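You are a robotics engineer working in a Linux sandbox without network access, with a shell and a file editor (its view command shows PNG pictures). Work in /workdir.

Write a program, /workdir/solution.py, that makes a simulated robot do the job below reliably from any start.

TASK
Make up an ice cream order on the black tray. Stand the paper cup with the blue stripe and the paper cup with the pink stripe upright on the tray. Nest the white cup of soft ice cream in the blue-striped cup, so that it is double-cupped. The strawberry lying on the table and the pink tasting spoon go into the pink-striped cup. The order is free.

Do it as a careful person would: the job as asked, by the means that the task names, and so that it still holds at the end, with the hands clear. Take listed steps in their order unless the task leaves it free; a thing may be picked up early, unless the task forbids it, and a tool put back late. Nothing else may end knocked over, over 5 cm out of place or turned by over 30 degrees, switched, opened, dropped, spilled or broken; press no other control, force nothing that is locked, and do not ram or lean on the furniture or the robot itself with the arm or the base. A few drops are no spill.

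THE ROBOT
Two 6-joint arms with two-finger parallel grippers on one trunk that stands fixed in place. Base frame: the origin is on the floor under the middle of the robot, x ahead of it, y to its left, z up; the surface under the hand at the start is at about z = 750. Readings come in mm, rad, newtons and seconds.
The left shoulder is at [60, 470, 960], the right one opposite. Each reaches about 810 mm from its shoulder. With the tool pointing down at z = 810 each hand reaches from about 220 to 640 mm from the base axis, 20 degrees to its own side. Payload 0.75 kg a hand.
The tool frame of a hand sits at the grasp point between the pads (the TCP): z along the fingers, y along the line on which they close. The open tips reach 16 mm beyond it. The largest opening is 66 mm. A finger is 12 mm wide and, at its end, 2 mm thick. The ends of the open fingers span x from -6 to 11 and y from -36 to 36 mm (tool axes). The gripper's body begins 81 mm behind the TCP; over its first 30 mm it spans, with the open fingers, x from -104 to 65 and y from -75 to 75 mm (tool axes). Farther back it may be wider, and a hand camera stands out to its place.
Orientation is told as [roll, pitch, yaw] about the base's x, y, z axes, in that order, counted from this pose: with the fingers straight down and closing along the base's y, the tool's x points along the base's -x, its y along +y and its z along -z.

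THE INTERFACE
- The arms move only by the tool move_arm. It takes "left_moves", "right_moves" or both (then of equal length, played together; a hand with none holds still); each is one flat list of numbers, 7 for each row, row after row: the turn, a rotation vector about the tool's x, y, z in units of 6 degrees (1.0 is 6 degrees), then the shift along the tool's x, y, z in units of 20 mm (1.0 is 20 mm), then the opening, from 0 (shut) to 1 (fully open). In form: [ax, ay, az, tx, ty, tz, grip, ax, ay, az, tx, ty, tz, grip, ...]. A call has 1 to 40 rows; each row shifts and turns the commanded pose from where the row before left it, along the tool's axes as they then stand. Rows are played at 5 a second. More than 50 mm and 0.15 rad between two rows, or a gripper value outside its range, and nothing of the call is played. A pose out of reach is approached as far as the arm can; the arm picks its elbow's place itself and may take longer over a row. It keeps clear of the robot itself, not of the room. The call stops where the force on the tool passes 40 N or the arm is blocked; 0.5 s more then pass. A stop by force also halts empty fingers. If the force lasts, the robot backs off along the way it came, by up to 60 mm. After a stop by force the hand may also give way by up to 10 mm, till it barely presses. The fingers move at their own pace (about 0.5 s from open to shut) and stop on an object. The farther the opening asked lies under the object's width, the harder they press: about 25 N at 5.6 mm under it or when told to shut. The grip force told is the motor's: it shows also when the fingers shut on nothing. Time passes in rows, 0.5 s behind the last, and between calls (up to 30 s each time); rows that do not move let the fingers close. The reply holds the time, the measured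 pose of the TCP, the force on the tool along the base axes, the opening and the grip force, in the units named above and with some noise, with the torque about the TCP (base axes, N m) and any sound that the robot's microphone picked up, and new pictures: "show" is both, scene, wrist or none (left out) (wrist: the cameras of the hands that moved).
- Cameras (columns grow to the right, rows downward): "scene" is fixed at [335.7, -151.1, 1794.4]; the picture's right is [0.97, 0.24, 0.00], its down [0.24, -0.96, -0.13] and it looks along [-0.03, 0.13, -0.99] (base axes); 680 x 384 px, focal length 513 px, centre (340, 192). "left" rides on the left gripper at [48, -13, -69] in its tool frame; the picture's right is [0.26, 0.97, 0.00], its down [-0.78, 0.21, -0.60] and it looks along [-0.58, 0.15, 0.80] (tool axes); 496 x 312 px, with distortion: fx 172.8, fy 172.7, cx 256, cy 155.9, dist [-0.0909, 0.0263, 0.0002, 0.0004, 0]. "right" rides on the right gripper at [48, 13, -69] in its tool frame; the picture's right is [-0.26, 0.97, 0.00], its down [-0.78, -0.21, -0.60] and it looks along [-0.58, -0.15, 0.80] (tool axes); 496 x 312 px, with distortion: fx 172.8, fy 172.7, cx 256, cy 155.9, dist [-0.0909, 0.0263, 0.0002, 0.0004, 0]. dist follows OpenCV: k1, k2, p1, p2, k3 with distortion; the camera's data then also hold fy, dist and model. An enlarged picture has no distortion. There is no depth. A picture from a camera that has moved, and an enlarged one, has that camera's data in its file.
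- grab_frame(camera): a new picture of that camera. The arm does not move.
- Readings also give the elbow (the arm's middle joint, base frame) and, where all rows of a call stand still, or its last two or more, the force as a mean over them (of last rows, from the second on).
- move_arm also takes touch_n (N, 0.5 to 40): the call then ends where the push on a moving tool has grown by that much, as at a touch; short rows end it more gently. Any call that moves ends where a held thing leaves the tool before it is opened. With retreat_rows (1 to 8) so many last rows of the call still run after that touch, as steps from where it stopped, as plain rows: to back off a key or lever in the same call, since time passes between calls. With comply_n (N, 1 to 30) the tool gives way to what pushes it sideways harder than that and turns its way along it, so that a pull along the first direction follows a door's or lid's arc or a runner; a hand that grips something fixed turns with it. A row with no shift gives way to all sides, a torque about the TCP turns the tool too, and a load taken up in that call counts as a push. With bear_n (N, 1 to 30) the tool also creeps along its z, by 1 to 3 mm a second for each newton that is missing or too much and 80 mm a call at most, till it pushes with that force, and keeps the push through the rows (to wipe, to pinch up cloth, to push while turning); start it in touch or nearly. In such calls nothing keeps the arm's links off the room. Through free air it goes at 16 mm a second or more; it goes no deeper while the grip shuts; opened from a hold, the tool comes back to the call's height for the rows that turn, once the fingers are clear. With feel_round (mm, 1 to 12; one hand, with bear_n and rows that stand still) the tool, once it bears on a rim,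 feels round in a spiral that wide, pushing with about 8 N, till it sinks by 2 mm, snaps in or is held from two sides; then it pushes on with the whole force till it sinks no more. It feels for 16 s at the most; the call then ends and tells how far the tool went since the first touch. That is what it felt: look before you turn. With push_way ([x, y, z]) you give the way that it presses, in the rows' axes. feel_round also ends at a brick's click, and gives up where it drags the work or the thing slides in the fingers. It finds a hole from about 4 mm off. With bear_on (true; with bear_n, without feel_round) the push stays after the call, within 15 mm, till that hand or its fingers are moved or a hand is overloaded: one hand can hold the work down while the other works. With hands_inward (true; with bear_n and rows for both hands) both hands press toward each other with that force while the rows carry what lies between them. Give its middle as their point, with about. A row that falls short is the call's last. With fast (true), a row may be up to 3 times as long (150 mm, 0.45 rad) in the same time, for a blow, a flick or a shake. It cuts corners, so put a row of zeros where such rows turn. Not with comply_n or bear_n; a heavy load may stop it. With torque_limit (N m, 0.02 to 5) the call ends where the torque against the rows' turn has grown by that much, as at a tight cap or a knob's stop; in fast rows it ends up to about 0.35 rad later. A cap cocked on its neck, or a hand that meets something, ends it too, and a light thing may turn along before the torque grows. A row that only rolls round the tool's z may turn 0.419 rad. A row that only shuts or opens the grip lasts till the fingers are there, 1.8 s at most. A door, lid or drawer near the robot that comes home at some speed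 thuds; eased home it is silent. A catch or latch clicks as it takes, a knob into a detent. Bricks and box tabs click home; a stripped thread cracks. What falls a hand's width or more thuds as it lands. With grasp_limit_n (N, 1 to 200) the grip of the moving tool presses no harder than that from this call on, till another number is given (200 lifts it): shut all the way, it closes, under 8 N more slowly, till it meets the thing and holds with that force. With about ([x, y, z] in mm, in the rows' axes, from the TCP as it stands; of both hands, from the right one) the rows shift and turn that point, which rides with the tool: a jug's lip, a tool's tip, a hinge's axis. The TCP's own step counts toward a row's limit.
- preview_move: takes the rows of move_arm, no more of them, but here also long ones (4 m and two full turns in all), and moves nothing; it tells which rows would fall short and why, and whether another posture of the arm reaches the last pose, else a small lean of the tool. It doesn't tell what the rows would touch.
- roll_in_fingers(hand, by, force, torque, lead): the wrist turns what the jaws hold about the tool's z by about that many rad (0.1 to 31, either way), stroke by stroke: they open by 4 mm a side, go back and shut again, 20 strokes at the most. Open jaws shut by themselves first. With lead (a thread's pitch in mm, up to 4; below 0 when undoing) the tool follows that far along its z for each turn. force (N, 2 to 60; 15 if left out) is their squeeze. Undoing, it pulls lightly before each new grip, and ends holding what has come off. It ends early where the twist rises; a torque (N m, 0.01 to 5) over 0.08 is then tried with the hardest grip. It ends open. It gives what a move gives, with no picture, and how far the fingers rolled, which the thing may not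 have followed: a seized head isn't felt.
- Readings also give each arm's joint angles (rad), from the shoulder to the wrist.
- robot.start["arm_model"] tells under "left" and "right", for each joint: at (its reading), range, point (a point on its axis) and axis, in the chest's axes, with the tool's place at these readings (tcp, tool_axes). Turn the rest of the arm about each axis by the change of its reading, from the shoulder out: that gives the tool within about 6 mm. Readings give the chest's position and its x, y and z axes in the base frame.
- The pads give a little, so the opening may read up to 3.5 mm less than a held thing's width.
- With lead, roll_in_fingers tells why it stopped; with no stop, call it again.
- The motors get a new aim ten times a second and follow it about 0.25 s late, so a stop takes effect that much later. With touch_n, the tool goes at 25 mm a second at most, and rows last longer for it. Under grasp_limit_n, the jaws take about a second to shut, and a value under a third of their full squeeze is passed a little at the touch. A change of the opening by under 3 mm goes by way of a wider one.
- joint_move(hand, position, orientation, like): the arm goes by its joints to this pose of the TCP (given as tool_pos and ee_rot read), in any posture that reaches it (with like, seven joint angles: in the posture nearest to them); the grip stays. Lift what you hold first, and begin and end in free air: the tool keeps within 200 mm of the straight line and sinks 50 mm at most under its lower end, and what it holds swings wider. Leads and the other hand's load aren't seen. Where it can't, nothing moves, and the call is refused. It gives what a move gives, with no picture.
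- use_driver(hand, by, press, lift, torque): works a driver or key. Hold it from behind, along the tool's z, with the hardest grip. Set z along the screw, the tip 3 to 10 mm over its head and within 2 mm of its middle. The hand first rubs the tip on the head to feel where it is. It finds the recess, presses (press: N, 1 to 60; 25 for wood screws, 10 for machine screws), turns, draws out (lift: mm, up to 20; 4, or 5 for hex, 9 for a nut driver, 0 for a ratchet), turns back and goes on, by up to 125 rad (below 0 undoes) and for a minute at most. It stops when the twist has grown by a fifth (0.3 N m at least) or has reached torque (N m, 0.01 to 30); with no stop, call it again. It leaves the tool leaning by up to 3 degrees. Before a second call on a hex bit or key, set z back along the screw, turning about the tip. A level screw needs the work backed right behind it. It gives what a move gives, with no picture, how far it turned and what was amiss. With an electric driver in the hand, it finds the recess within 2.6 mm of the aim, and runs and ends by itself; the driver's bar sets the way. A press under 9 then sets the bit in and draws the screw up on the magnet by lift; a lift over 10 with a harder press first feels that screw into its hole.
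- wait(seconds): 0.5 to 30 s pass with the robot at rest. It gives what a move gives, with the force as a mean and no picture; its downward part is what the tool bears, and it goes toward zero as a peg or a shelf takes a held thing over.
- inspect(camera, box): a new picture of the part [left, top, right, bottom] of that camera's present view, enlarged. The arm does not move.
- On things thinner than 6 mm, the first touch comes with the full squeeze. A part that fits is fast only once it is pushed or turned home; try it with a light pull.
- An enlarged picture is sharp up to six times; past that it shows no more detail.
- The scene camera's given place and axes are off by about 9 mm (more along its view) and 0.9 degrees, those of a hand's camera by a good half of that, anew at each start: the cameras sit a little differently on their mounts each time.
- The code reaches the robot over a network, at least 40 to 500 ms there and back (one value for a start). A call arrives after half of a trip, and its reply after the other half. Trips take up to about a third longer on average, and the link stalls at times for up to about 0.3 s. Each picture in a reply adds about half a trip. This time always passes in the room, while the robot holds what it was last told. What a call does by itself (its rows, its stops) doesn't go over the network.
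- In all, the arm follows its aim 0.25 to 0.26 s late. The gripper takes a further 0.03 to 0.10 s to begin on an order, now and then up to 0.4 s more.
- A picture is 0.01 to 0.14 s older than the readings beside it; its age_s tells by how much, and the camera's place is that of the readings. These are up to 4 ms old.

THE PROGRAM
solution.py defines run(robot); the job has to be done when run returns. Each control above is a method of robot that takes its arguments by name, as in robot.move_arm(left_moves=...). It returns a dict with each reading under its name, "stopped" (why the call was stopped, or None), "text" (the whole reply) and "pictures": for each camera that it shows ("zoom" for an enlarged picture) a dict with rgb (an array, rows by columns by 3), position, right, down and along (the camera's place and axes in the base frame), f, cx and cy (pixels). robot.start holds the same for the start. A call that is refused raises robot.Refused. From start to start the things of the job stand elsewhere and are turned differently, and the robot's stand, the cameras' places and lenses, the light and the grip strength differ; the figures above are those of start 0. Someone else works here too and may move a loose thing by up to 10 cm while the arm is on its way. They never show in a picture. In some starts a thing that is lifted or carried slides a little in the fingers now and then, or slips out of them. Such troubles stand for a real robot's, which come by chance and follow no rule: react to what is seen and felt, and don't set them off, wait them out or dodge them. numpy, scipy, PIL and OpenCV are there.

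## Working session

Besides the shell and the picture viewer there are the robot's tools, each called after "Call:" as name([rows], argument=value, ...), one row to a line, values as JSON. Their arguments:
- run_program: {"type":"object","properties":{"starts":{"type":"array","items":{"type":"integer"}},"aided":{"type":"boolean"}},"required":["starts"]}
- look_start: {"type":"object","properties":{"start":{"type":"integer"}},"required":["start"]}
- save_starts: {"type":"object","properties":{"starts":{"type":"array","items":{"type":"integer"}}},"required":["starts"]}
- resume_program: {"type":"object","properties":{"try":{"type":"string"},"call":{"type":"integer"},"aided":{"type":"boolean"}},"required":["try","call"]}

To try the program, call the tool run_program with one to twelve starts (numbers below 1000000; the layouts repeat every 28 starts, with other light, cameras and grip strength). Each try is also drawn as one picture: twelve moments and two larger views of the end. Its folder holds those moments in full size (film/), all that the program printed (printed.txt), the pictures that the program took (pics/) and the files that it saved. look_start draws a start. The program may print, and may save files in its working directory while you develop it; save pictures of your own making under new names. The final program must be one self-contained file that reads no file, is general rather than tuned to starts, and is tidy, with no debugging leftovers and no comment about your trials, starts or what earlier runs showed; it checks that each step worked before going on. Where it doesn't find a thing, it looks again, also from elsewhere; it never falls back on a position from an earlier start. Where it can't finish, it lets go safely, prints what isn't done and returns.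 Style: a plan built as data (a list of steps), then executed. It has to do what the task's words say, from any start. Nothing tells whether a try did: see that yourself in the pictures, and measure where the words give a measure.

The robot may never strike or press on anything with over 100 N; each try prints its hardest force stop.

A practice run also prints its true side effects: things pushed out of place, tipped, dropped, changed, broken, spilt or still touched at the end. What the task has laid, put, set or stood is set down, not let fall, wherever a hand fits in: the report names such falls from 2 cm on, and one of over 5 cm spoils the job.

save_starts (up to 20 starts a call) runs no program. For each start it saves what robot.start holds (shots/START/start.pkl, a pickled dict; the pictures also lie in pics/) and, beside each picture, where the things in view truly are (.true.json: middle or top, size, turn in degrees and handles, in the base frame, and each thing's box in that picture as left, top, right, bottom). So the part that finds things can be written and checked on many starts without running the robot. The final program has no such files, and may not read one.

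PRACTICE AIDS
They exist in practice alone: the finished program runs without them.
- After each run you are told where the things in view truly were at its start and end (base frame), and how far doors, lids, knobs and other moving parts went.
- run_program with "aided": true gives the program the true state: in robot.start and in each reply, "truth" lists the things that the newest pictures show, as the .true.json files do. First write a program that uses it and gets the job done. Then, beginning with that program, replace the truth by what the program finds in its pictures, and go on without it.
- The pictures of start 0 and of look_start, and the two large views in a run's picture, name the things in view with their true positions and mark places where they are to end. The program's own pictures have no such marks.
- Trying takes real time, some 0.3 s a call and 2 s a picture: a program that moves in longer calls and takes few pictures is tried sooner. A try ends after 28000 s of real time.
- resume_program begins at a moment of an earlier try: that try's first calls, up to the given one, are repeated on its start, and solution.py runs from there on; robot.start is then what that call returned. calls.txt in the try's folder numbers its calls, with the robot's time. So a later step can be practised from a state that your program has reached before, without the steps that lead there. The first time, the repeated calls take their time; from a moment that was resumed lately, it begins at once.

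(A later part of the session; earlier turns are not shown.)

```bash
cd /workdir; cat src/g_things.py
```

```text
# A way to hold a thing, in the thing's own frame: the tool's axes, its TCP, and the way back out of the grip.
Grip = namedtuple("Grip", "axes tcp back cost")
# A tool pose, with the offsets from it at which the straight ways in and out begin and end.
Pose = namedtuple("Pose", "tcp axes way_in way_out cost")
# An obstacle: a rounded box that stands on the table.
Block = namedtuple("Block", "x y yaw half_x half_y radius top")

HEADINGS = np.radians(np.arange(0, 360, 10))
CLUTTER = TABLE + 12
LIFT, SIDE_GRIP_HEIGHT = 35.0, 49.0


def stacked(items):
    """One tuple of arrays from a list of like tuples."""
    return type(items[0])(*(np.array(column, float) for column in zip(*items)))


def chosen(batch, index):
    return type(batch)(*(column[index] for column in batch))


def grip_at(tips, axes, back, cost):
    return Grip(axes, tips - axes @ TIPS, np.array(back, float), cost)


def tips_of(grip):
    return grip.tcp + grip.axes @ TIPS


def poses_for(grip, places, attitudes, way_in=None, way_out=None, cost=0.0):
    """The tool's poses where a gripped thing has these places and attitudes. A way that isn't given is the
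    grip's own."""
    def turned(vector):
        return (attitudes @ vector[..., None])[..., 0]

    tcp = places + turned(grip.tcp)
    ways = (np.broadcast_to(turned(grip.back) if way is None else way, tcp.shape) for way in (way_in, way_out))
    return Pose(tcp, attitudes @ grip.axes, *ways, np.broadcast_to(cost, len(tcp)))


class Thing:
    """Something on the table. `place` is None while it isn't found; `holder` is the thing that it stands
    in or on; `leeway` is how far it may have been moved since it was seen. `slant` is the range of angles
    from the vertical, in degrees, from which it is seen well."""
    height, slant = 0.0, (0, 55)

    def __init__(self, name, place=None):
        self.name, self.place, self.yaw, self.holder, self.leeway = name, place, 0.0, None, 0.0

    def blocks(self):
        return []

    def marks(self):
        """Points that have to be in a picture for the thing to be seen well."""
        return self.place + self.body @ about_z(self.yaw).T

    def picks(self):
        """Every way to pick the thing up: the number of the grip, and the pose, of each."""
        return np.arange(len(self.grips.cost)), poses_for(self.grips, self.place, about_z(self.yaw), None, LIFT * UP, self.grips.cost)

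    def grasp(self, arm, grip):
        arm.fingers(self.shut_width, 6, grasp_limit_n=self.force)

    def grip_now(self, arm):
        """How the hand holds the thing now; None if it doesn't."""
        return arm.grip if self.held_width[0] < arm.opening < self.held_width[1] and arm.squeeze > 1.5 else None

    def placings(self, grip, target, spot):
        """Every way to set the thing down as it was picked up, at a spot in the target's frame."""
        place = target.place + about_z(target.yaw) @ spot + (self.height + 1.5) * UP
        attitudes = about_z(HEADINGS)
        above = CUP_HEIGHT - NESTING + 12 if isinstance(target, Cup) else LIFT - 4
        return poses_for(grip, place, attitudes, above * UP, attitudes @ grip.back + 6 * UP)

    def width_to_let_go(self, opening, target):
        return self.open_width

    def release(self, arm, target):
        arm.open_to(arm.free_width)


class Tray(Thing):
    def blocks(self):
        return [Block(*self.place[:2], self.yaw, *TRAY_SIZE, 0, CLUTTER)]

    def carries(self, point):
        return self.place is not None and (np.abs((point - self.place) @ about_z(self.yaw))[:2] < TRAY_SIZE - 10).all()

    def sight(self, view, world, middle, reach):
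        pose, score = fit_tray(view, guess_tray(view))
        if self.place is not None:
            nearby = fit_tray(view, np.append(self.place[:2], self.yaw))
            pose, score = nearby if nearby[1] > score - 0.08 else (pose, score)
        if score >= 0.5:
            self.place = np.append(pose[:2], TRAY_FLOOR)
            self.yaw += (pose[2] - self.yaw + np.pi / 2) % np.pi - np.pi / 2
        return score >= 0.5


def wall_grips():
    """Pinches of a cup's wall, with one finger inside and one outside, upright or leaning along the wall."""
    grips = []
    for degrees, depth, cost in ((0, 20, 0.0), (14, 19, 0.3), (27, 17, 1.2), (39, 14, 3.5)):
        for tilt in sorted({np.radians(degrees), -np.radians(degrees)}):
            height = CUP_HEIGHT - depth
            tips = np.array([0.65 * depth * np.tan(tilt), -FOOT_RADIUS - WALL_SLOPE * height, height])
            grips += [grip_at(tips, turn([WALL_SLOPE, 0, 0]) @ tool_axes(0, tilt, spin), 42 * UP, cost) for spin in (0, np.pi)]
    return stacked(grips)


class Cup(Thing):
    """An empty paper cup; its place is the middle of its foot."""
    slant, kind, least_score, least_held_score = (0, 80), "empty", 0.48, 0.42
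    open_width, shut_width, held_width, force = 24.0, 0.0, (1.0, 14), 12
    grips = wall_grips()
    body = np.vstack([circle(FOOT_RADIUS, 0.0, AROUND), circle(RIM_RADIUS, CUP_HEIGHT, AROUND)])

    def __init__(self, name, place=None, colour=None):
        super().__init__(name, place)
        self.colour, self.spoon_yaw = colour, None

    def blocks(self):
        x, y, z = self.place
        blocks = [Block(x, y, 0, 0, 0, RIM_RADIUS, z + CUP_HEIGHT)]
        if self.spoon_yaw is not None:
            blocks.append(Block(*(self.place - circle(42, 0, self.spoon_yaw))[:2], 0, 0, 0, 12, z + 104))
        return blocks

    def picks(self):
        """The fingers keep away from a spoon's handle."""
        numbers, headings = (a.ravel() for a in np.meshgrid(np.arange(len(self.grips.cost)), HEADINGS))
        grips = chosen(self.grips, numbers)
        poses = poses_for(grips, self.place, about_z(headings), None, LIFT * UP, grips.cost)
        if self.spoon_yaw is not None:
            handle = self.place + circle(np.linspace(-14, -50, 7), np.linspace(40, 104, 7), self.spoon_yaw)
            apart = carried(finger_points(self.open_width).reshape(-1, 3), poses.tcp, poses.axes)[..., None, :] - handle
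            room = np.linalg.norm(np.maximum(apart, [-np.inf, -np.inf, 0]), axis=-1).min((1, 2))
            poses = poses._replace(cost=poses.cost + np.where(room > 11, (np.maximum(24 - room, 0) / 5) ** 2, np.inf))
        return numbers, poses

    def seen_in(self, arm):
        """How the hand camera shows the cup to sit in the fingers; None if it doesn't show it there."""
        view, (tcp, axes), grip = arm.snapshot(), arm.pose, arm.grip
        attitude = axes @ grip.axes.T
        foot = tcp - attitude @ grip.tcp
        new_foot, new_attitude, score = fit_held_cup(view, foot, attitude, tips_of(grip), self.kind)
        if score < self.least_held_score:
            return None
        shift = (new_foot - foot) @ attitude
        if np.hypot(*shift[:2]) < 5 and abs(shift[2]) < 2.5 and angle_between(attitude, new_attitude) < 0.1:
            return grip
        return grip._replace(axes=new_attitude.T @ axes, tcp=(tcp - new_foot) @ new_attitude)

    def grip_now(self, arm):
        """A cup may hang in fingers that don't squeeze it."""
        return (self.seen_in(arm) if arm.opening > self.held_width[0] else None) or super().grip_now(arm)

    def sightings(self, view, middle, reach, z, kind=None):
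        return [cup for cup in find_cups(view, middle[:2], reach, z, kind or self.kind) if cup[1] > self.least_score]

    def shows_in_place(self, view):
        """A close view of a part of the cup is enough, and it refines the place."""
        foot, score = fit_cup(Edges(view, 0.9, 0.12), self.place, self.kind, 1.5)
        shown = score > 0.5 and np.linalg.norm(foot - self.place) < 7.5
        if shown:
            self.place = np.append(foot[:2], self.place[2])
        return shown

    def sight(self, view, world, middle, reach):
        if world["white cup"].holder is self:
            return world["white cup"].sight(view, world, middle, reach)
        others = [cup.place for cup in world.cups() if cup is not self]
        for within in sorted({min(reach, 20), reach}):
            for foot, _ in self.sightings(view, middle, within, world.floor_at(middle)):
                colour = stripe_colour(view, foot) or self.colour
                if all(np.linalg.norm((foot - other)[:2]) > 55 for other in others) and self.colour in (None, colour):
                    self.stand_at(foot, world)
                    self.colour = colour
                    return True
        return False

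    def stand_at(self, foot, world):
        self.place, self.holder = np.append(foot[:2], world.floor_at(foot)), world.base_at(foot)


class IceCream(Cup):
    """The white cup of soft ice cream. It is gripped from the side, just high enough for it to be nested,
    and with the tips short of its widest part, so that the open fingers come away freely."""
    slant, kind, least_score, least_held_score = (32, 80), "full", 0.42, 0.25
    open_width, shut_width, held_width = FULLY_OPEN, 57.0, (57, 67)
    grips = stacked([grip_at([-2.5, 0, SIDE_GRIP_HEIGHT], tool_axes(0, np.radians(tilt)), [-48, 0, 0], cost)
                     for tilt, cost in ((35, 3.0), (45, 0.7), (55, 0.0), (63, 0.7))])

    def placings(self, grip, target, spot):
        """The fingers stop at the lower cup's rim, also where this one has slid up in them."""
        above = (0.5 + max(SIDE_GRIP_HEIGHT - tips_of(grip)[2], 0)) * isinstance(target, Cup)
        return super().placings(grip, target, spot + above * UP)

    def release(self, arm, target):
        """The open fingers have little room between this cup's cone and a lower cup's rim. They draw back a
        little way, rising off that rim; if the cup comes along, they sink and draw back more level."""
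        super().release(arm, target)
        tcp, axes = arm.pose
        attitude, kind = axes @ arm.grip.axes.T, "double" if isinstance(target, Cup) else "full"
        foot = np.append((tcp - attitude @ arm.grip.tcp)[:2], target.place[2])
        slid_down = tips_of(arm.grip)[2] - SIDE_GRIP_HEIGHT
        for sink, rise in ((slid_down * (slid_down > 2), 7), (9, 3), (5, 3)):
            start = arm.pose[0] - sink * UP
            if sink:
                arm.line(start, axes, 5)
            arm.line(start + attitude @ [-14, 0, rise], axes, 5)
            edges = Edges(arm.snapshot(), 1.2, 0.3)
            stayed, came_along = (climb(lambda feet: edges.match(cup_outline(edges.view, feet, 40, kind)), guess, [1.2] * 3, 2)
                                  for guess in (foot, foot + (arm.pose[0] - start) * [1, 1, 0]))
            if stayed[1] > came_along[1] - 0.05:
                return
            foot = came_along[0]
        raise Trouble(f"the {self.name} hangs in the open {arm.side} hand")

    def blocks(self):
        x, y, z = self.place
        return [Block(x, y, 0, 0, 0, RIM_RADIUS, z + 82), Block(x, y, 0, 0, 0, 22, z + 108)]

    def sight(self, view, world, middle, reach):
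        floor = world.floor_at(middle)
        found = [(score, foot, False) for foot, score in self.sightings(view, middle, reach, floor)]
        found += [(score + 0.2, foot, True) for foot, score in self.sightings(view, middle, reach, floor, "double")
                  if stripe_colour(view, foot) == "blue"]
        if found:
            _, foot, nested = max(found, key=lambda cup: cup[0])
            self.stand_at(foot, world)
            if nested:
                world["blue cup"].stand_at(foot, world)
                self.place, self.holder = self.place + NESTING * UP, world["blue cup"]
        return bool(found)


class Loose(Thing):
    """A thing that lies on the table and is to go into the pink cup."""
    stalk = None

    @property
    def slant(self):
        return (0, 25) if isinstance(self.holder, Cup) else (0, 50)

    def marks(self):
        return self.holder.marks() if isinstance(self.holder, Cup) else super().marks()

    def blocks(self):
        if isinstance(self.holder, Cup):
            return []
        half = np.abs(self.body).max(0)
        return [Block(*self.place[:2], self.yaw, half[0] - half[1], 0, half[1], self.place[2] + half[2])]

    def shapes_in(self, view, world):
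        mask = colour_mask(view, self.colour)
        for cup in world.cups():
            mask &= ~view.covered_by(cup.place + cup.body * [1.08, 1.08, 1])
        return find_shapes(view, mask, self.body, self.height, world.floor_at, self.tolerance, self.stalk)

    def sight(self, view, world, middle, reach):
        for place, yaw, misfit in self.shapes_in(view, world):
            if misfit < 1 and (np.abs(place - middle)[:2] < reach).all():
                self.place, self.yaw, self.holder = place, yaw, world.base_at(place)
                return True
        cup = world["pink cup"]
        if cup.place is not None and area_in_cup(view, cup.place, self.colour) > self.least_area:
            self.place, self.holder = cup.place, cup
            return True
        return False

    def shows_in_place(self, view):
        inner = self.place + 0.7 * (self.marks() - self.place)
        coloured, seen = view.sample(colour_mask(view, self.colour).astype(np.float32), inner[None])
        return seen.mean() > 0.15 and coloured[seen].mean() > 0.55

    def placings(self, grip, target, spot):
        return self.into(grip, target, spot) if isinstance(target, Cup) else super().placings(grip, target, spot)

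    def width_to_let_go(self, opening, target):
        return opening + self.slack if isinstance(target, Cup) else self.open_width


class Spoon(Loose):
    """The pink tasting spoon; its x runs toward the bowl."""
    colour, height, tolerance, least_area = "pink", 3.0, 2.5, 70
    open_width, held_width, force, slack = 26.0, (3.5, 13), 15, 13
    body = np.vstack([circle(1, 0, AROUND) * [16.5, 12.5, 0] + [37.5, 0, 1], [[-54, -4.5, 0], [-54, 4.5, 0]],
                      [[x, 0, 0] for x in (-30, -10, 10)]])
    grips = stacked([grip_at([-31, 0, 4.8 * np.sin(lean) - 4.5], axes, -40 * axes[:, 2], cost + 0.1 * spin + 45 * roll ** 2)
                     for lean, cost in zip(np.radians([0, 12, 25, 35]), (0.8, 0.2, 0.0, 0.6)) for spin in (0, np.pi)
                     for roll in np.radians([0, -10, 10, -18, 18]) for axes in [turn([roll, 0, 0]) @ tool_axes(0, lean, spin)]])

    def picks(self):
        """The fingers stop short of the table, and feel for it as they shut."""
        numbers, poses = super().picks()
        short = 4 + self.open_width / 2 * np.abs(poses.axes[:, 2, 1:2])
        return numbers, poses._replace(tcp=poses.tcp - short * poses.axes[..., 2])

    def grasp(self, arm, grip):
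        arm.pinch_up([self.open_width, 14, 0], self.force, least_width=6)

    def sight(self, view, world, middle, reach):
        found, cup = super().sight(view, world, middle, reach), world["pink cup"]
        if found and self.holder is cup:
            yaws = np.radians(np.arange(0, 360, 4))
            handles = cup.place + circle(np.array([-27, -31, -35, -39]), np.array([60, 67, 74, 81]), yaws[:, None])
            pink = cv2.GaussianBlur(colour_mask(view, "pink").astype(np.float32), (0, 0), 1.5)
            cup.spoon_yaw = yaws[share_of(view, pink, handles).argmax()]
        return found

    def into(self, grip, cup, spot):
        """Bowl down, just over the cup's floor, with the handle about to lean on the rim. The spot tells
        which way the bowl should point, if that matters."""
        headings, leans = (a.ravel() for a in np.meshgrid(HEADINGS, np.radians([23, 32])))
        attitudes = about_z(headings) @ about_y(np.pi / 2 - leans)
        end = cup.place + circle(63 * np.tan(leans) - 27.5, 9.0, headings)
        cost = 3 * (leans - leans.min()) + 5 * (np.hypot(*spot[:2]) - circle(1, 0, headings) @ spot)
        return poses_for(grip, end - 54 * attitudes[..., 0], attitudes, 78 * UP, cost=cost)


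def berry_grips():
    """Grips about the strawberry's widest part from all sides above it, as long as both tips clear the table."""
    grips = []
    for tilt in np.radians([0, 12, 20, 26, 31, 36, 45, 55]):
        for heading in AROUND if tilt else [0]:
            along = tool_axes(heading, tilt)[:, 2]
            across = np.cross(along, [1, 0, 0]) / np.linalg.norm(along[1:])
            for twist in np.radians([0, 20, -20, 40, -40, 180, 200, 160, 220, 140]):
                axes = np.column_stack([np.cross(across, along), across, along]) @ about_z(twist)
                if abs(axes[2, 1]) < 0.46:
                    cost = 1.2 * tilt ** 2 + 7 * axes[2, 1] ** 2 + 7 * axes[0, 1] ** 2
                    grips.append(grip_at([-1, 0, 0] + 4.5 * along, axes, -45 * along, cost))
    return stacked(grips)


class Strawberry(Loose):
    """Its x runs from its tip to its stalk, and its place is the middle of its widest part."""
    colour, height, tolerance, least_area = "red", 15.0, 1.8, 35
    open_width, shut_width, held_width, force, slack = 46.0, 0.0, (22, 43), 6, 5
    body = np.vstack([circle(radius, along, AROUND)[:, [2, 0, 1]] * [1, 1, 0.9] for along, radius in (
        (11, 8), (9, 12.5), (5, 16), (0, 17), (-8, 14.5), (-16, 9.5), (-22, 5), (-25, 1))]) @ about_y(-0.3).T
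    stalk = circle(4.0, 12.0, AROUND[::3])[:, [2, 0, 1]] @ about_y(-0.3).T
    grips = berry_grips()

    def into(self, grip, cup, spot):
        """As deep as the fingers fit into the cup, with a spoon's handle between them."""
        headings, tilts, spins = (a.ravel() for a in np.meshgrid(HEADINGS, np.radians([0, 12, 22]), [0, np.pi]))
        axes = tool_axes(headings, tilts, spins)
        outline = (self.body - grip.tcp) @ grip.axes - TIPS
        off_middle = np.clip((outline[:, 0].min() + outline[:, 0].max()) / 2, -4, 4)
        depth = 9.5 - 1.1 * max(np.ptp(outline[:, 1]) - 34, 0)
        tcp = cup.place + 71 * UP + axes @ ([-off_middle, 0, depth] - TIPS)
        cost = 8 * tilts ** 2 + (0 if cup.spoon_yaw is None else 5 * np.sin(headings - cup.spoon_yaw) ** 4)
        return Pose(tcp, axes, -50 * axes[..., 2], -50 * axes[..., 2], cost)


class World(dict):
    """What is known of the things of the job, by name, and of the other cups that stand about."""

    def __init__(self):
        things = [Thing("table", TABLE * UP), Tray("tray"), Cup("pink cup", colour="pink"), Cup("blue cup", colour="blue"),
                  IceCream("white cup"), Spoon("spoon"), Strawberry("strawberry")]
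        super().__init__((thing.name, thing) for thing in things)
        self.other_cups = []

    def found(self):
        return [thing for thing in [*self.values(), *self.other_cups] if thing.place is not None]

    def missing(self, kind=Thing):
        return [thing for thing in self.values() if thing.place is None and isinstance(thing, kind)]

    def cups(self):
        return [thing for thing in self.found() if isinstance(thing, Cup)]

    def base_at(self, point):
        return self["tray"] if self["tray"].carries(np.append(point[:2], 0)) else self["table"]

    def floor_at(self, point):
        return self.base_at(point).place[2]

    def blocks(self, but=()):
        """The obstacles, without those things and what is in them."""
        cups = [thing for thing in but if isinstance(thing, Cup)]
        return [block._replace(radius=block.radius + thing.leeway) for thing in self.found()
                if thing not in but and thing.holder not in cups for block in thing.blocks()]

    def note_move(self, thing, target, grip, pick, placing):
        """Notes where a thing and what is in it are after it was carried from one pose to another."""
        before, after = pick.axes @ grip.axes.T, placing.axes @ grip.axes.T
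        place, yaw = placing.tcp - after @ grip.tcp, np.arctan2(after[1, 0], after[0, 0])
        for content in self.found():
            if content.holder is thing:
                content.place = content.place + place - thing.place
        if isinstance(thing, Cup) and thing.spoon_yaw is not None:
            thing.spoon_yaw += yaw - np.arctan2(before[1, 0], before[0, 0])
        if isinstance(thing, Spoon) and isinstance(target, Cup):
            target.spoon_yaw = yaw
        thing.place, thing.yaw, thing.holder = place, yaw, target

    def take_in(self, view):
        """Searches a whole picture for all that isn't found yet."""
        middle, reach = np.array([520.0, 0, TABLE]), 620
        if self["tray"].place is None:
            self["tray"].sight(view, self, middle, reach)
        if self["white cup"].place is None:
            self["white cup"].sight(view, self, middle, reach)
        for foot, _ in Cup("cup").sightings(view, middle, reach, TABLE):
            if all(np.linalg.norm((foot - cup.place)[:2]) > 55 for cup in self.cups()):
                self.other_cups.append(Cup("cup", colour=stripe_colour(view, foot)))
                self.other_cups[-1].stand_at(foot, self)
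        self.name_cups()
        for thing in self.missing(Loose):
            thing.sight(view, self, middle, reach)

    def name_cups(self):
        for cup in [cup for cup in self.other_cups if cup.colour]:
            named = self[cup.colour + " cup"]
            if named.place is None:
                named.stand_at(cup.place, self)
                self.other_cups.remove(cup)
```

```bash
cd /workdir; cat src/h_plan.py
```

```text
JOINTS_LOW = np.array([-2.2, -1.7, 0.55, -2.95, 0.2, -2.95])
JOINTS_HIGH = np.array([2.2, 1.17, 2.8, 2.95, 2.1, 2.95])
FLAT_THINGS = Block(0, 0, 0, 2000, 2000, 0, CLUTTER)


def fixtures(arm):
    """The plate that the arms stand on, and their feet."""
    x, y, _ = arm.shift
    return [Block(x - 100, y, 0, 276, 620, 0, 837)] + [Block(*(shoulder[:2] + [x, y]), 0, 0, 0, radius, top)
                                                       for shoulder in SHOULDER.values() for radius, top in ((105, 880), (70, 1040))]


def clearance(points, blocks):
    """The least distance, up to 60 mm, from each set of points (..., M, 3) to the blocks."""
    least = np.full(points.shape[:-2], 60.0)
    low, high = points.reshape(-1, 3).min(0) - 60, points.reshape(-1, 3).max(0) + 60
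    for block in blocks:
        size = np.hypot(block.half_x, block.half_y) + block.radius
        if block.top > low[2] and (block[:2] > low[:2] - size).all() and (block[:2] < high[:2] + size).all():
            flat = np.abs((points[..., :2] - block[:2]) @ about_z(block.yaw)[:2, :2]) - (block.half_x, block.half_y)
            beside = np.hypot(*np.moveaxis(np.maximum(flat, 0), -1, 0)) + np.minimum(flat.max(-1), 0) - block.radius
            above = points[..., 2] - block.top
            distance = np.where(np.minimum(beside, above) > 0, np.hypot(beside, above), np.maximum(beside, above))
            least = np.minimum(least, distance.min(-1))
    return least


def posture_cost(q):
    """Grows toward the joints' ends and toward full stretch; infinite beyond them."""
    margin = np.minimum(q - JOINTS_LOW, JOINTS_HIGH - q)
    cost = (np.maximum(1 - margin[..., 3:] / 0.3, 0) ** 2).sum(-1) + (np.maximum(stretch(q) - 515, 0) / 30) ** 2
    return np.where((margin > 0).all(-1) & (stretch(q) < 589), cost + 0.1 * np.abs(q[..., 3]), np.inf)


def pose_costs(world, arm, poses, width, moving=None, near=None, load=np.zeros((0, 3)), slack=0.0):
    """What speaks against each pose and its ways in and out: the posture, and how close the hand comes to
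    things. Fingers and load may come close to the things in `near`, and then to the table as well. Poses
    that are worse than the best by more than `slack` may be left infinite."""
    stops = poses.tcp + np.array([0 * poses.tcp, poses.way_in, poses.way_out])
    costs = poses.cost + posture_cost(arm.joints(stops, poses.axes)).max(0)
    fingers = finger_points(width).reshape(-1, 3)
    everything = world.blocks([moving]) + fixtures(arm) + [FLAT_THINGS]
    others = everything if near is None else world.blocks([moving, *near]) + fixtures(arm)
    result = np.full(len(costs), np.inf)
    order = np.argsort(costs)[:np.isfinite(costs).sum()]
    for part in (order[k:k + 16] for k in range(0, len(order), 16)):
        if costs[part[0]] > result.min() + slack:
            break
        at, axes = stops[:, part], poses.axes[part]
        room = np.minimum(clearance(carried(HAND_BODY, at, axes), everything), clearance(carried(fingers, at, axes), others)).min(0)
        if len(load):
            room = np.minimum(room, clearance(carried(load, at[:2], axes), others).min(0))
        result[part] = np.where(room > 5, costs[part] + (np.maximum(26 - room, 0) / 10) ** 2, np.inf)
    return result


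def turning_from(q, arm, poses, weight, free=0.0):
    """The poses, each dearer by how much farther than `free` the joints have to turn from q to get there."""
    turning = np.abs(arm.joints(poses.tcp, poses.axes) - q).max(-1)
    return poses._replace(cost=poses.cost + weight * np.maximum(np.nan_to_num(turning) - free, 0))


def way_through(arm, corners, goal):
    """Poses along five corners, one a row. The tool turns between the second and the fourth as its joints
    would, except that a cup stays upright, and it is drawn in where the arm would be too stretched."""
    spin = 1.3 * max(angle_between(arm.pose[1], forward(arm.side, goal, arm.lean)[1]), np.abs(goal - arm.q)[3:].max())
    corners = np.column_stack([corners, [0, 0, 0.5, 1, 1]])
    rows = []
    for a, b in zip(corners, corners[1:]):
        count = max(np.linalg.norm(b[:3] - a[:3]) / (15 if arm.held else 24), (b[3] - a[3]) * spin / 0.12)
        rows += list(np.linspace(a, b, int(count) + 2)[int(a[3] == 0.5 or count < 0.5):])
    tcp, share = np.split(np.array(rows), [3], axis=1)
    axes = forward(arm.side, arm.q + share * (goal - arm.q), arm.lean)[1]
    if isinstance(arm.held, Cup):
        axes = turn(turning_onto(axes @ arm.grip.axes[2], UP)) @ axes
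    wrist = tcp - arm.shift - HAND * axes[..., 2] - SHOULDER[arm.side]
    allowed = np.sqrt(np.maximum(max(545, stretch(arm.q), stretch(goal)) ** 2 - wrist[:, 2:] ** 2, 0))
    tcp[:, :2] -= wrist[:, :2] * np.maximum(1 - allowed / np.linalg.norm(wrist[:, :2], axis=1, keepdims=True), 0)
    return tcp, axes


def route(world, arm, tcp, axes):
    """Joint angles, one a row, of a way to a pose that keeps clear of everything: low with something in
    the hand, so that it can't fall far, and over everything with an empty hand. None if there is no way."""
    here, goal = arm.pose[0], arm.joints(tcp, axes)
    points = np.vstack([HAND_BODY, *finger_points(arm.opening), arm.load()])
    blocks = world.blocks([arm.held]) + fixtures(arm) + [FLAT_THINGS]
    distance, (low, high) = np.linalg.norm((tcp - here)[:2]), sorted((here[2], tcp[2]))
    aside = np.cross(UP, tcp - here) / max(distance, 1)
    liked = low if arm.held else (low + high) / 2 if distance < 130 else max((low + high) / 2, TABLE + 160)
    options = [(height, swerve) for height in {low, liked, *(high + np.array([0, 15, 35, 60, 90, 125, 165]))}
               for swerve in (0, -40, 40, -90, 90, -150, 150)] * bool(np.isfinite(goal).all())
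    best = -12, None
    for height, swerve in sorted(options, key=lambda option: abs(option[0] - liked) * (4 if arm.held else 2) + abs(option[1])):
        rise = height if height >= high else low
        corners = [here, [*here[:2], max(here[2], rise)], np.append((here + tcp)[:2] / 2, height) + swerve * aside,
                   [*tcp[:2], max(tcp[2], rise)], tcp]
        if not arm.held and height < high and distance >= 130:
            corners[1][2], corners[3][2] = max(here[2], height), max(tcp[2], height)
        way = way_through(arm, np.array(corners), goal)
        q = arm.joints(*way)
        if (q > JOINTS_LOW - 0.08).all() and (q < JOINTS_HIGH + 0.04).all() and np.abs(np.diff(q, axis=0)).max() < 0.3:
            room = clearance(carried(points, *way), blocks)
            needed = [room[k] - 3 + 0.12 * np.linalg.norm(way[0] - way[0][k], axis=1) for k in (0, -1)]
            spare = (room - np.minimum(np.min(needed, 0), 19)).min()
            if spare >= 0:
                return q
            best = max(best, (spare, q), key=lambda option: option[0])
    return best[1]


def detour(world, arm, tcp, axes):
    """A route in two legs, through a pose at which the joints have turned about half way. None if there is none."""
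    places = np.vstack([level_grid((300, -400), (630, 401), TABLE + height, 80.0).reshape(-1, 3) for height in (150, 240)])
    places, turned = np.repeat(places, len(AROUND), 0), about_z(np.tile(AROUND, len(places))) @ arm.pose[1]
    poses = Pose(places, turned, 0 * places, 0 * places, (places[:, 2] - TABLE) / 100)
    poses = turning_from((arm.q + arm.joints(tcp, axes)) / 2, arm, poses, 3)
    costs = pose_costs(world, arm, poses, arm.opening, arm.held, load=arm.load(), slack=np.inf)
    for k in np.argsort(costs)[:min(np.isfinite(costs).sum(), 20)]:
        first = route(world, arm, places[k], turned[k])
        if first is not None:
            halfway = copy.copy(arm)
            halfway.read_q = first[-1] - arm.offsets
            second = route(world, halfway, tcp, axes)
            if second is not None:
                return np.vstack([first, second])
    return None


def share_shown(arm, marks, tcp, axes):
    """The share of the marks that the hand camera shows from each pose."""
    local = ((marks - tcp[:, None]) @ axes - arm.mount[0]) @ arm.mount[1]
    free = cv2.erode(arm.open_view(), np.ones((9, 9), np.uint8), borderValue=0)
    shown = cv2.remap(free, arm.camera.pixels_of_local(local).astype(np.float32), None, cv2.INTER_NEAREST)
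    return (shown * (local[..., 2] > 0.3 * np.linalg.norm(local, axis=-1))).mean(1)


def vantage(world, arm, thing, tcp, axes, slant, least_distance):
    """A pose near the given one from which the hand camera sees the whole of a thing, or None."""
    marks = thing.marks()[::2]
    slants, azimuths, distances = (a.ravel() for a in np.meshgrid(
        np.radians(np.arange(slant[0], slant[1] + 1, 8)), AROUND, least_distance + np.array([0, 35, 75, 125, 190])))
    cameras = marks.mean(0) + distances[:, None] * circle(np.sin(slants), np.cos(slants), azimuths)
    sight_lines = marks[::3, None] + np.linspace(0.1, 0.8, 8)[:, None] * (cameras[:, None, None] - marks[::3, None])
    blocks = world.blocks([thing, thing.holder, arm.held, world["tray"]]) + fixtures(arm)
    costs = distances / 150 + (np.maximum(slants - 1, 0) / 0.3) ** 2
    costs += 5 * (clearance(sight_lines, blocks) < 0).mean(1)
    options = []
    for share in [0] if isinstance(arm.held, Cup) else [0, 0.5, 1]:
        for yaw in (0, -0.5, 0.5, -1.2, 1.2):
            there = about_z(yaw) @ turn(share * turning_onto(axes[:, 2], -UP)) @ axes
            places = cameras - there @ arm.mount[0]
            hidden = 1 - share_shown(arm, marks, places, there)
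            cost = costs + 15 * hidden + np.linalg.norm(places - tcp, axis=1) / 70 + 1.5 * angle_between(there, axes)
            options += [Pose(places[k], there, np.zeros(3), np.zeros(3), cost[k]) for k in np.nonzero(hidden < 0.25)[0]]
    if options:
        poses = turning_from(arm.joints(tcp, axes), arm, turning_from(arm.q, arm, stacked(options), 0.8), 1.2, free=1.5)
        costs = pose_costs(world, arm, poses, arm.opening, arm.held, load=arm.load())
        return options[costs.argmin()] if costs.min() < np.inf else None


# A step of the plan: that arm moves the thing to a spot in the target's frame.
Step = namedtuple("Step", "side thing target spot")
Choice = namedtuple("Choice", "cost pose grip placing", defaults=(None, None, None))


def best_placing(world, arm, step, grip, q, free=0.0):
    """The cheapest way to set down what the hand holds, coming from the joint angles q."""
    thing, target = world[step.thing], world[step.target]
    poses = turning_from(q, arm, thing.placings(grip, target, step.spot), 0.7, free)
    load = (thing.body - grip.tcp) @ grip.axes
    costs = pose_costs(world, arm, poses, thing.open_width, thing, [target, target.holder], load)
    return Choice(costs.min(), chosen(poses, costs.argmin()))


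def best_pick(world, arm, step, weight=0.0):
    """The cheapest way to pick a thing up from which the step can be finished. Each grip is tried once
    for each sector in which the wrist may stand."""
    thing = world[step.thing]
    numbers, poses = thing.picks()
    costs = pose_costs(world, arm, turning_from(arm.q, arm, poses, weight), thing.open_width, near=[thing, thing.holder], slack=5)
    joints, best, tried = arm.joints(poses.tcp, poses.axes), Choice(np.inf), defaultdict(set)
    for k in np.argsort(costs):
        if costs[k] >= best.cost or len(tried) == 20:
            break
        sector = joints[k, 5] // 2
        if sector not in tried[numbers[k]]:
            tried[numbers[k]].add(sector)
            grip = chosen(thing.grips, numbers[k])
            placing = best_placing(world, arm, step, grip, joints[k], free=2.5)
            if costs[k] + placing.cost < best.cost:
                best = Choice(costs[k] + placing.cost, chosen(poses, k), grip, placing.pose)
    return best


JOBS = {"spoon": "pink cup", "strawberry": "pink cup", "pink cup": "tray", "blue cup": "tray", "white cup": "blue cup"}
ASIDE = "pink cup aside"
ORDERS = [order for pink in (["spoon", "strawberry", "pink cup"], ["spoon", "pink cup", "strawberry"],
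                             ["pink cup", "spoon", "strawberry"], [ASIDE, "spoon", "strawberry", "pink cup"])
          for order in (pink + ["blue cup", "white cup"], ["blue cup", "white cup"] + pink)]
TRAY_SPOTS = [np.array([along, across, 0.0]) for along in (-72, -36, 0, 36, 72) for across in (0, -26, 26)]
UNDONE = 1000.0


def jobs_left(world):
    return [name for name, target in JOBS.items() if world[name].place is None or world[name].holder is not world[target]]


def free_spots(world, thing, middle):
    """Spots on the table with room for a thing, the best first."""
    spots = level_grid((300, -330), (541, 331), 0.0, 30.0).reshape(-1, 3)
    room = clearance(spots[:, None] + TABLE * UP + circle(RIM_RADIUS, 0.0, AROUND), world.blocks([thing]))
    costs = np.linalg.norm(spots[:, :2] - middle[:2], axis=1) - 5 * room
    return [spots[k] for k in np.argsort(costs) if room[k] > 15]


def cheapest(world, arms, steps):
    """The cheapest of some steps: its cost, a list with it, and the world after it."""
    choices = [(best_pick(world, arms[step.side], step), step) for step in steps]
    choice, step = min(choices, key=lambda pair: pair[0].cost, default=(Choice(np.inf), None))
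    if choice.cost == np.inf:
        return UNDONE, [], world
    world = copy.deepcopy(world)
    world.note_move(world[step.thing], world[step.target], choice.grip, choice.pose, choice.placing)
    if isinstance(world[step.thing], Spoon) and isinstance(world[step.target], Cup):
        step = step._replace(spot=circle(1, 0, world[step.thing].yaw))
    return choice.cost, [step], world


def plan_job(world, arms, job, spots):
    """Cost, steps and outcome of one job. What no arm can do alone, one puts between the arms for the other."""
    name = "pink cup" if job == ASIDE else job
    if world[name].place is None or world[JOBS[name]].place is None or world["white cup"].holder is world[name]:
        return UNDONE, [], world
    direct = [Step(side, name, JOBS[name], spots.get(name, NESTING * UP)) for side in arms]
    cost, steps, outcome = cheapest(world, arms, direct * (job != ASIDE))
    if steps:
        return cost, steps, outcome
    between = free_spots(world, world[name], np.array([370, 0]))[:1]
    cost, steps, outcome = cheapest(world, arms, [Step(side, name, "table", spot) for spot in between for side in arms])
    more, further, outcome = cheapest(outcome, arms, direct) if steps and job != ASIDE else (0, [], outcome)
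    return (cost + more + 5, steps + further, outcome) if cost + more < UNDONE else (UNDONE, [], world)


def tray_arrangements(world, arms):
    """Pairs of spots on the tray for the two cups, those that are far apart and easy to reach first."""
    tray = world["tray"]

    def reach_cost(thing, spot):
        costs = [UNDONE]
        for grip in (chosen(thing.grips, k) for k in range(len(thing.grips.cost))):
            poses = thing.placings(grip, tray, spot)
            costs += [grip.cost + posture_cost(arm.joints(poses.tcp, poses.axes)).min() + max(SIGN[side] * thing.place[1] / 50, 0)
                      for side, arm in arms.items()]
        return min(costs)

    def options(cup, *contents):
        if tray.place is None or cup.place is None:
            return [(0, TRAY_SPOTS[0])]
        spots = [(cup.place - tray.place) @ about_z(tray.yaw) * [1, 1, 0]] if cup.holder is tray else TRAY_SPOTS
        return [(abs(spot[1]) / 60 + sum(reach_cost(thing, spot) for thing in (cup, *contents) if thing.place is not None), spot)
                for spot in spots]

    blues = options(world["blue cup"], world["white cup"])
    pairs = [(one + other + (max(130 - np.linalg.norm(pink - blue), 0) / 20) ** 2, {"pink cup": pink, "blue cup": blue})
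             for one, pink in options(world["pink cup"]) for other, blue in blues]
    return [spots for _, spots in sorted(pairs, key=lambda pair: pair[0])]


def build_plan(world, arms, jobs):
    """The list of steps that does as many of the jobs as can be done, in the easiest order."""
    plans = []
    for spots in tray_arrangements(world, arms)[:9]:
        known = {(): (0.0, [], world)}
        for rank, order in enumerate(ORDERS):
            order = tuple(job for job in order if job in jobs or job == ASIDE and "pink cup" in jobs)
            for k, job in enumerate(order):
                if order[:k + 1] not in known:
                    cost, steps, state = known[order[:k]]
                    more, further, state = plan_job(state, arms, job, spots)
                    known[order[:k + 1]] = cost + more, steps + further, state
            plans.append((known[order][0] + 0.3 * rank, known[order][1]))
            if plans[-1][0] < 1.5 * len(jobs):
                return plans[-1][1]
        if min(cost for cost, _ in plans) < 4 * len(jobs):
            break
    return min(plans, key=lambda plan: plan[0])[1]
```

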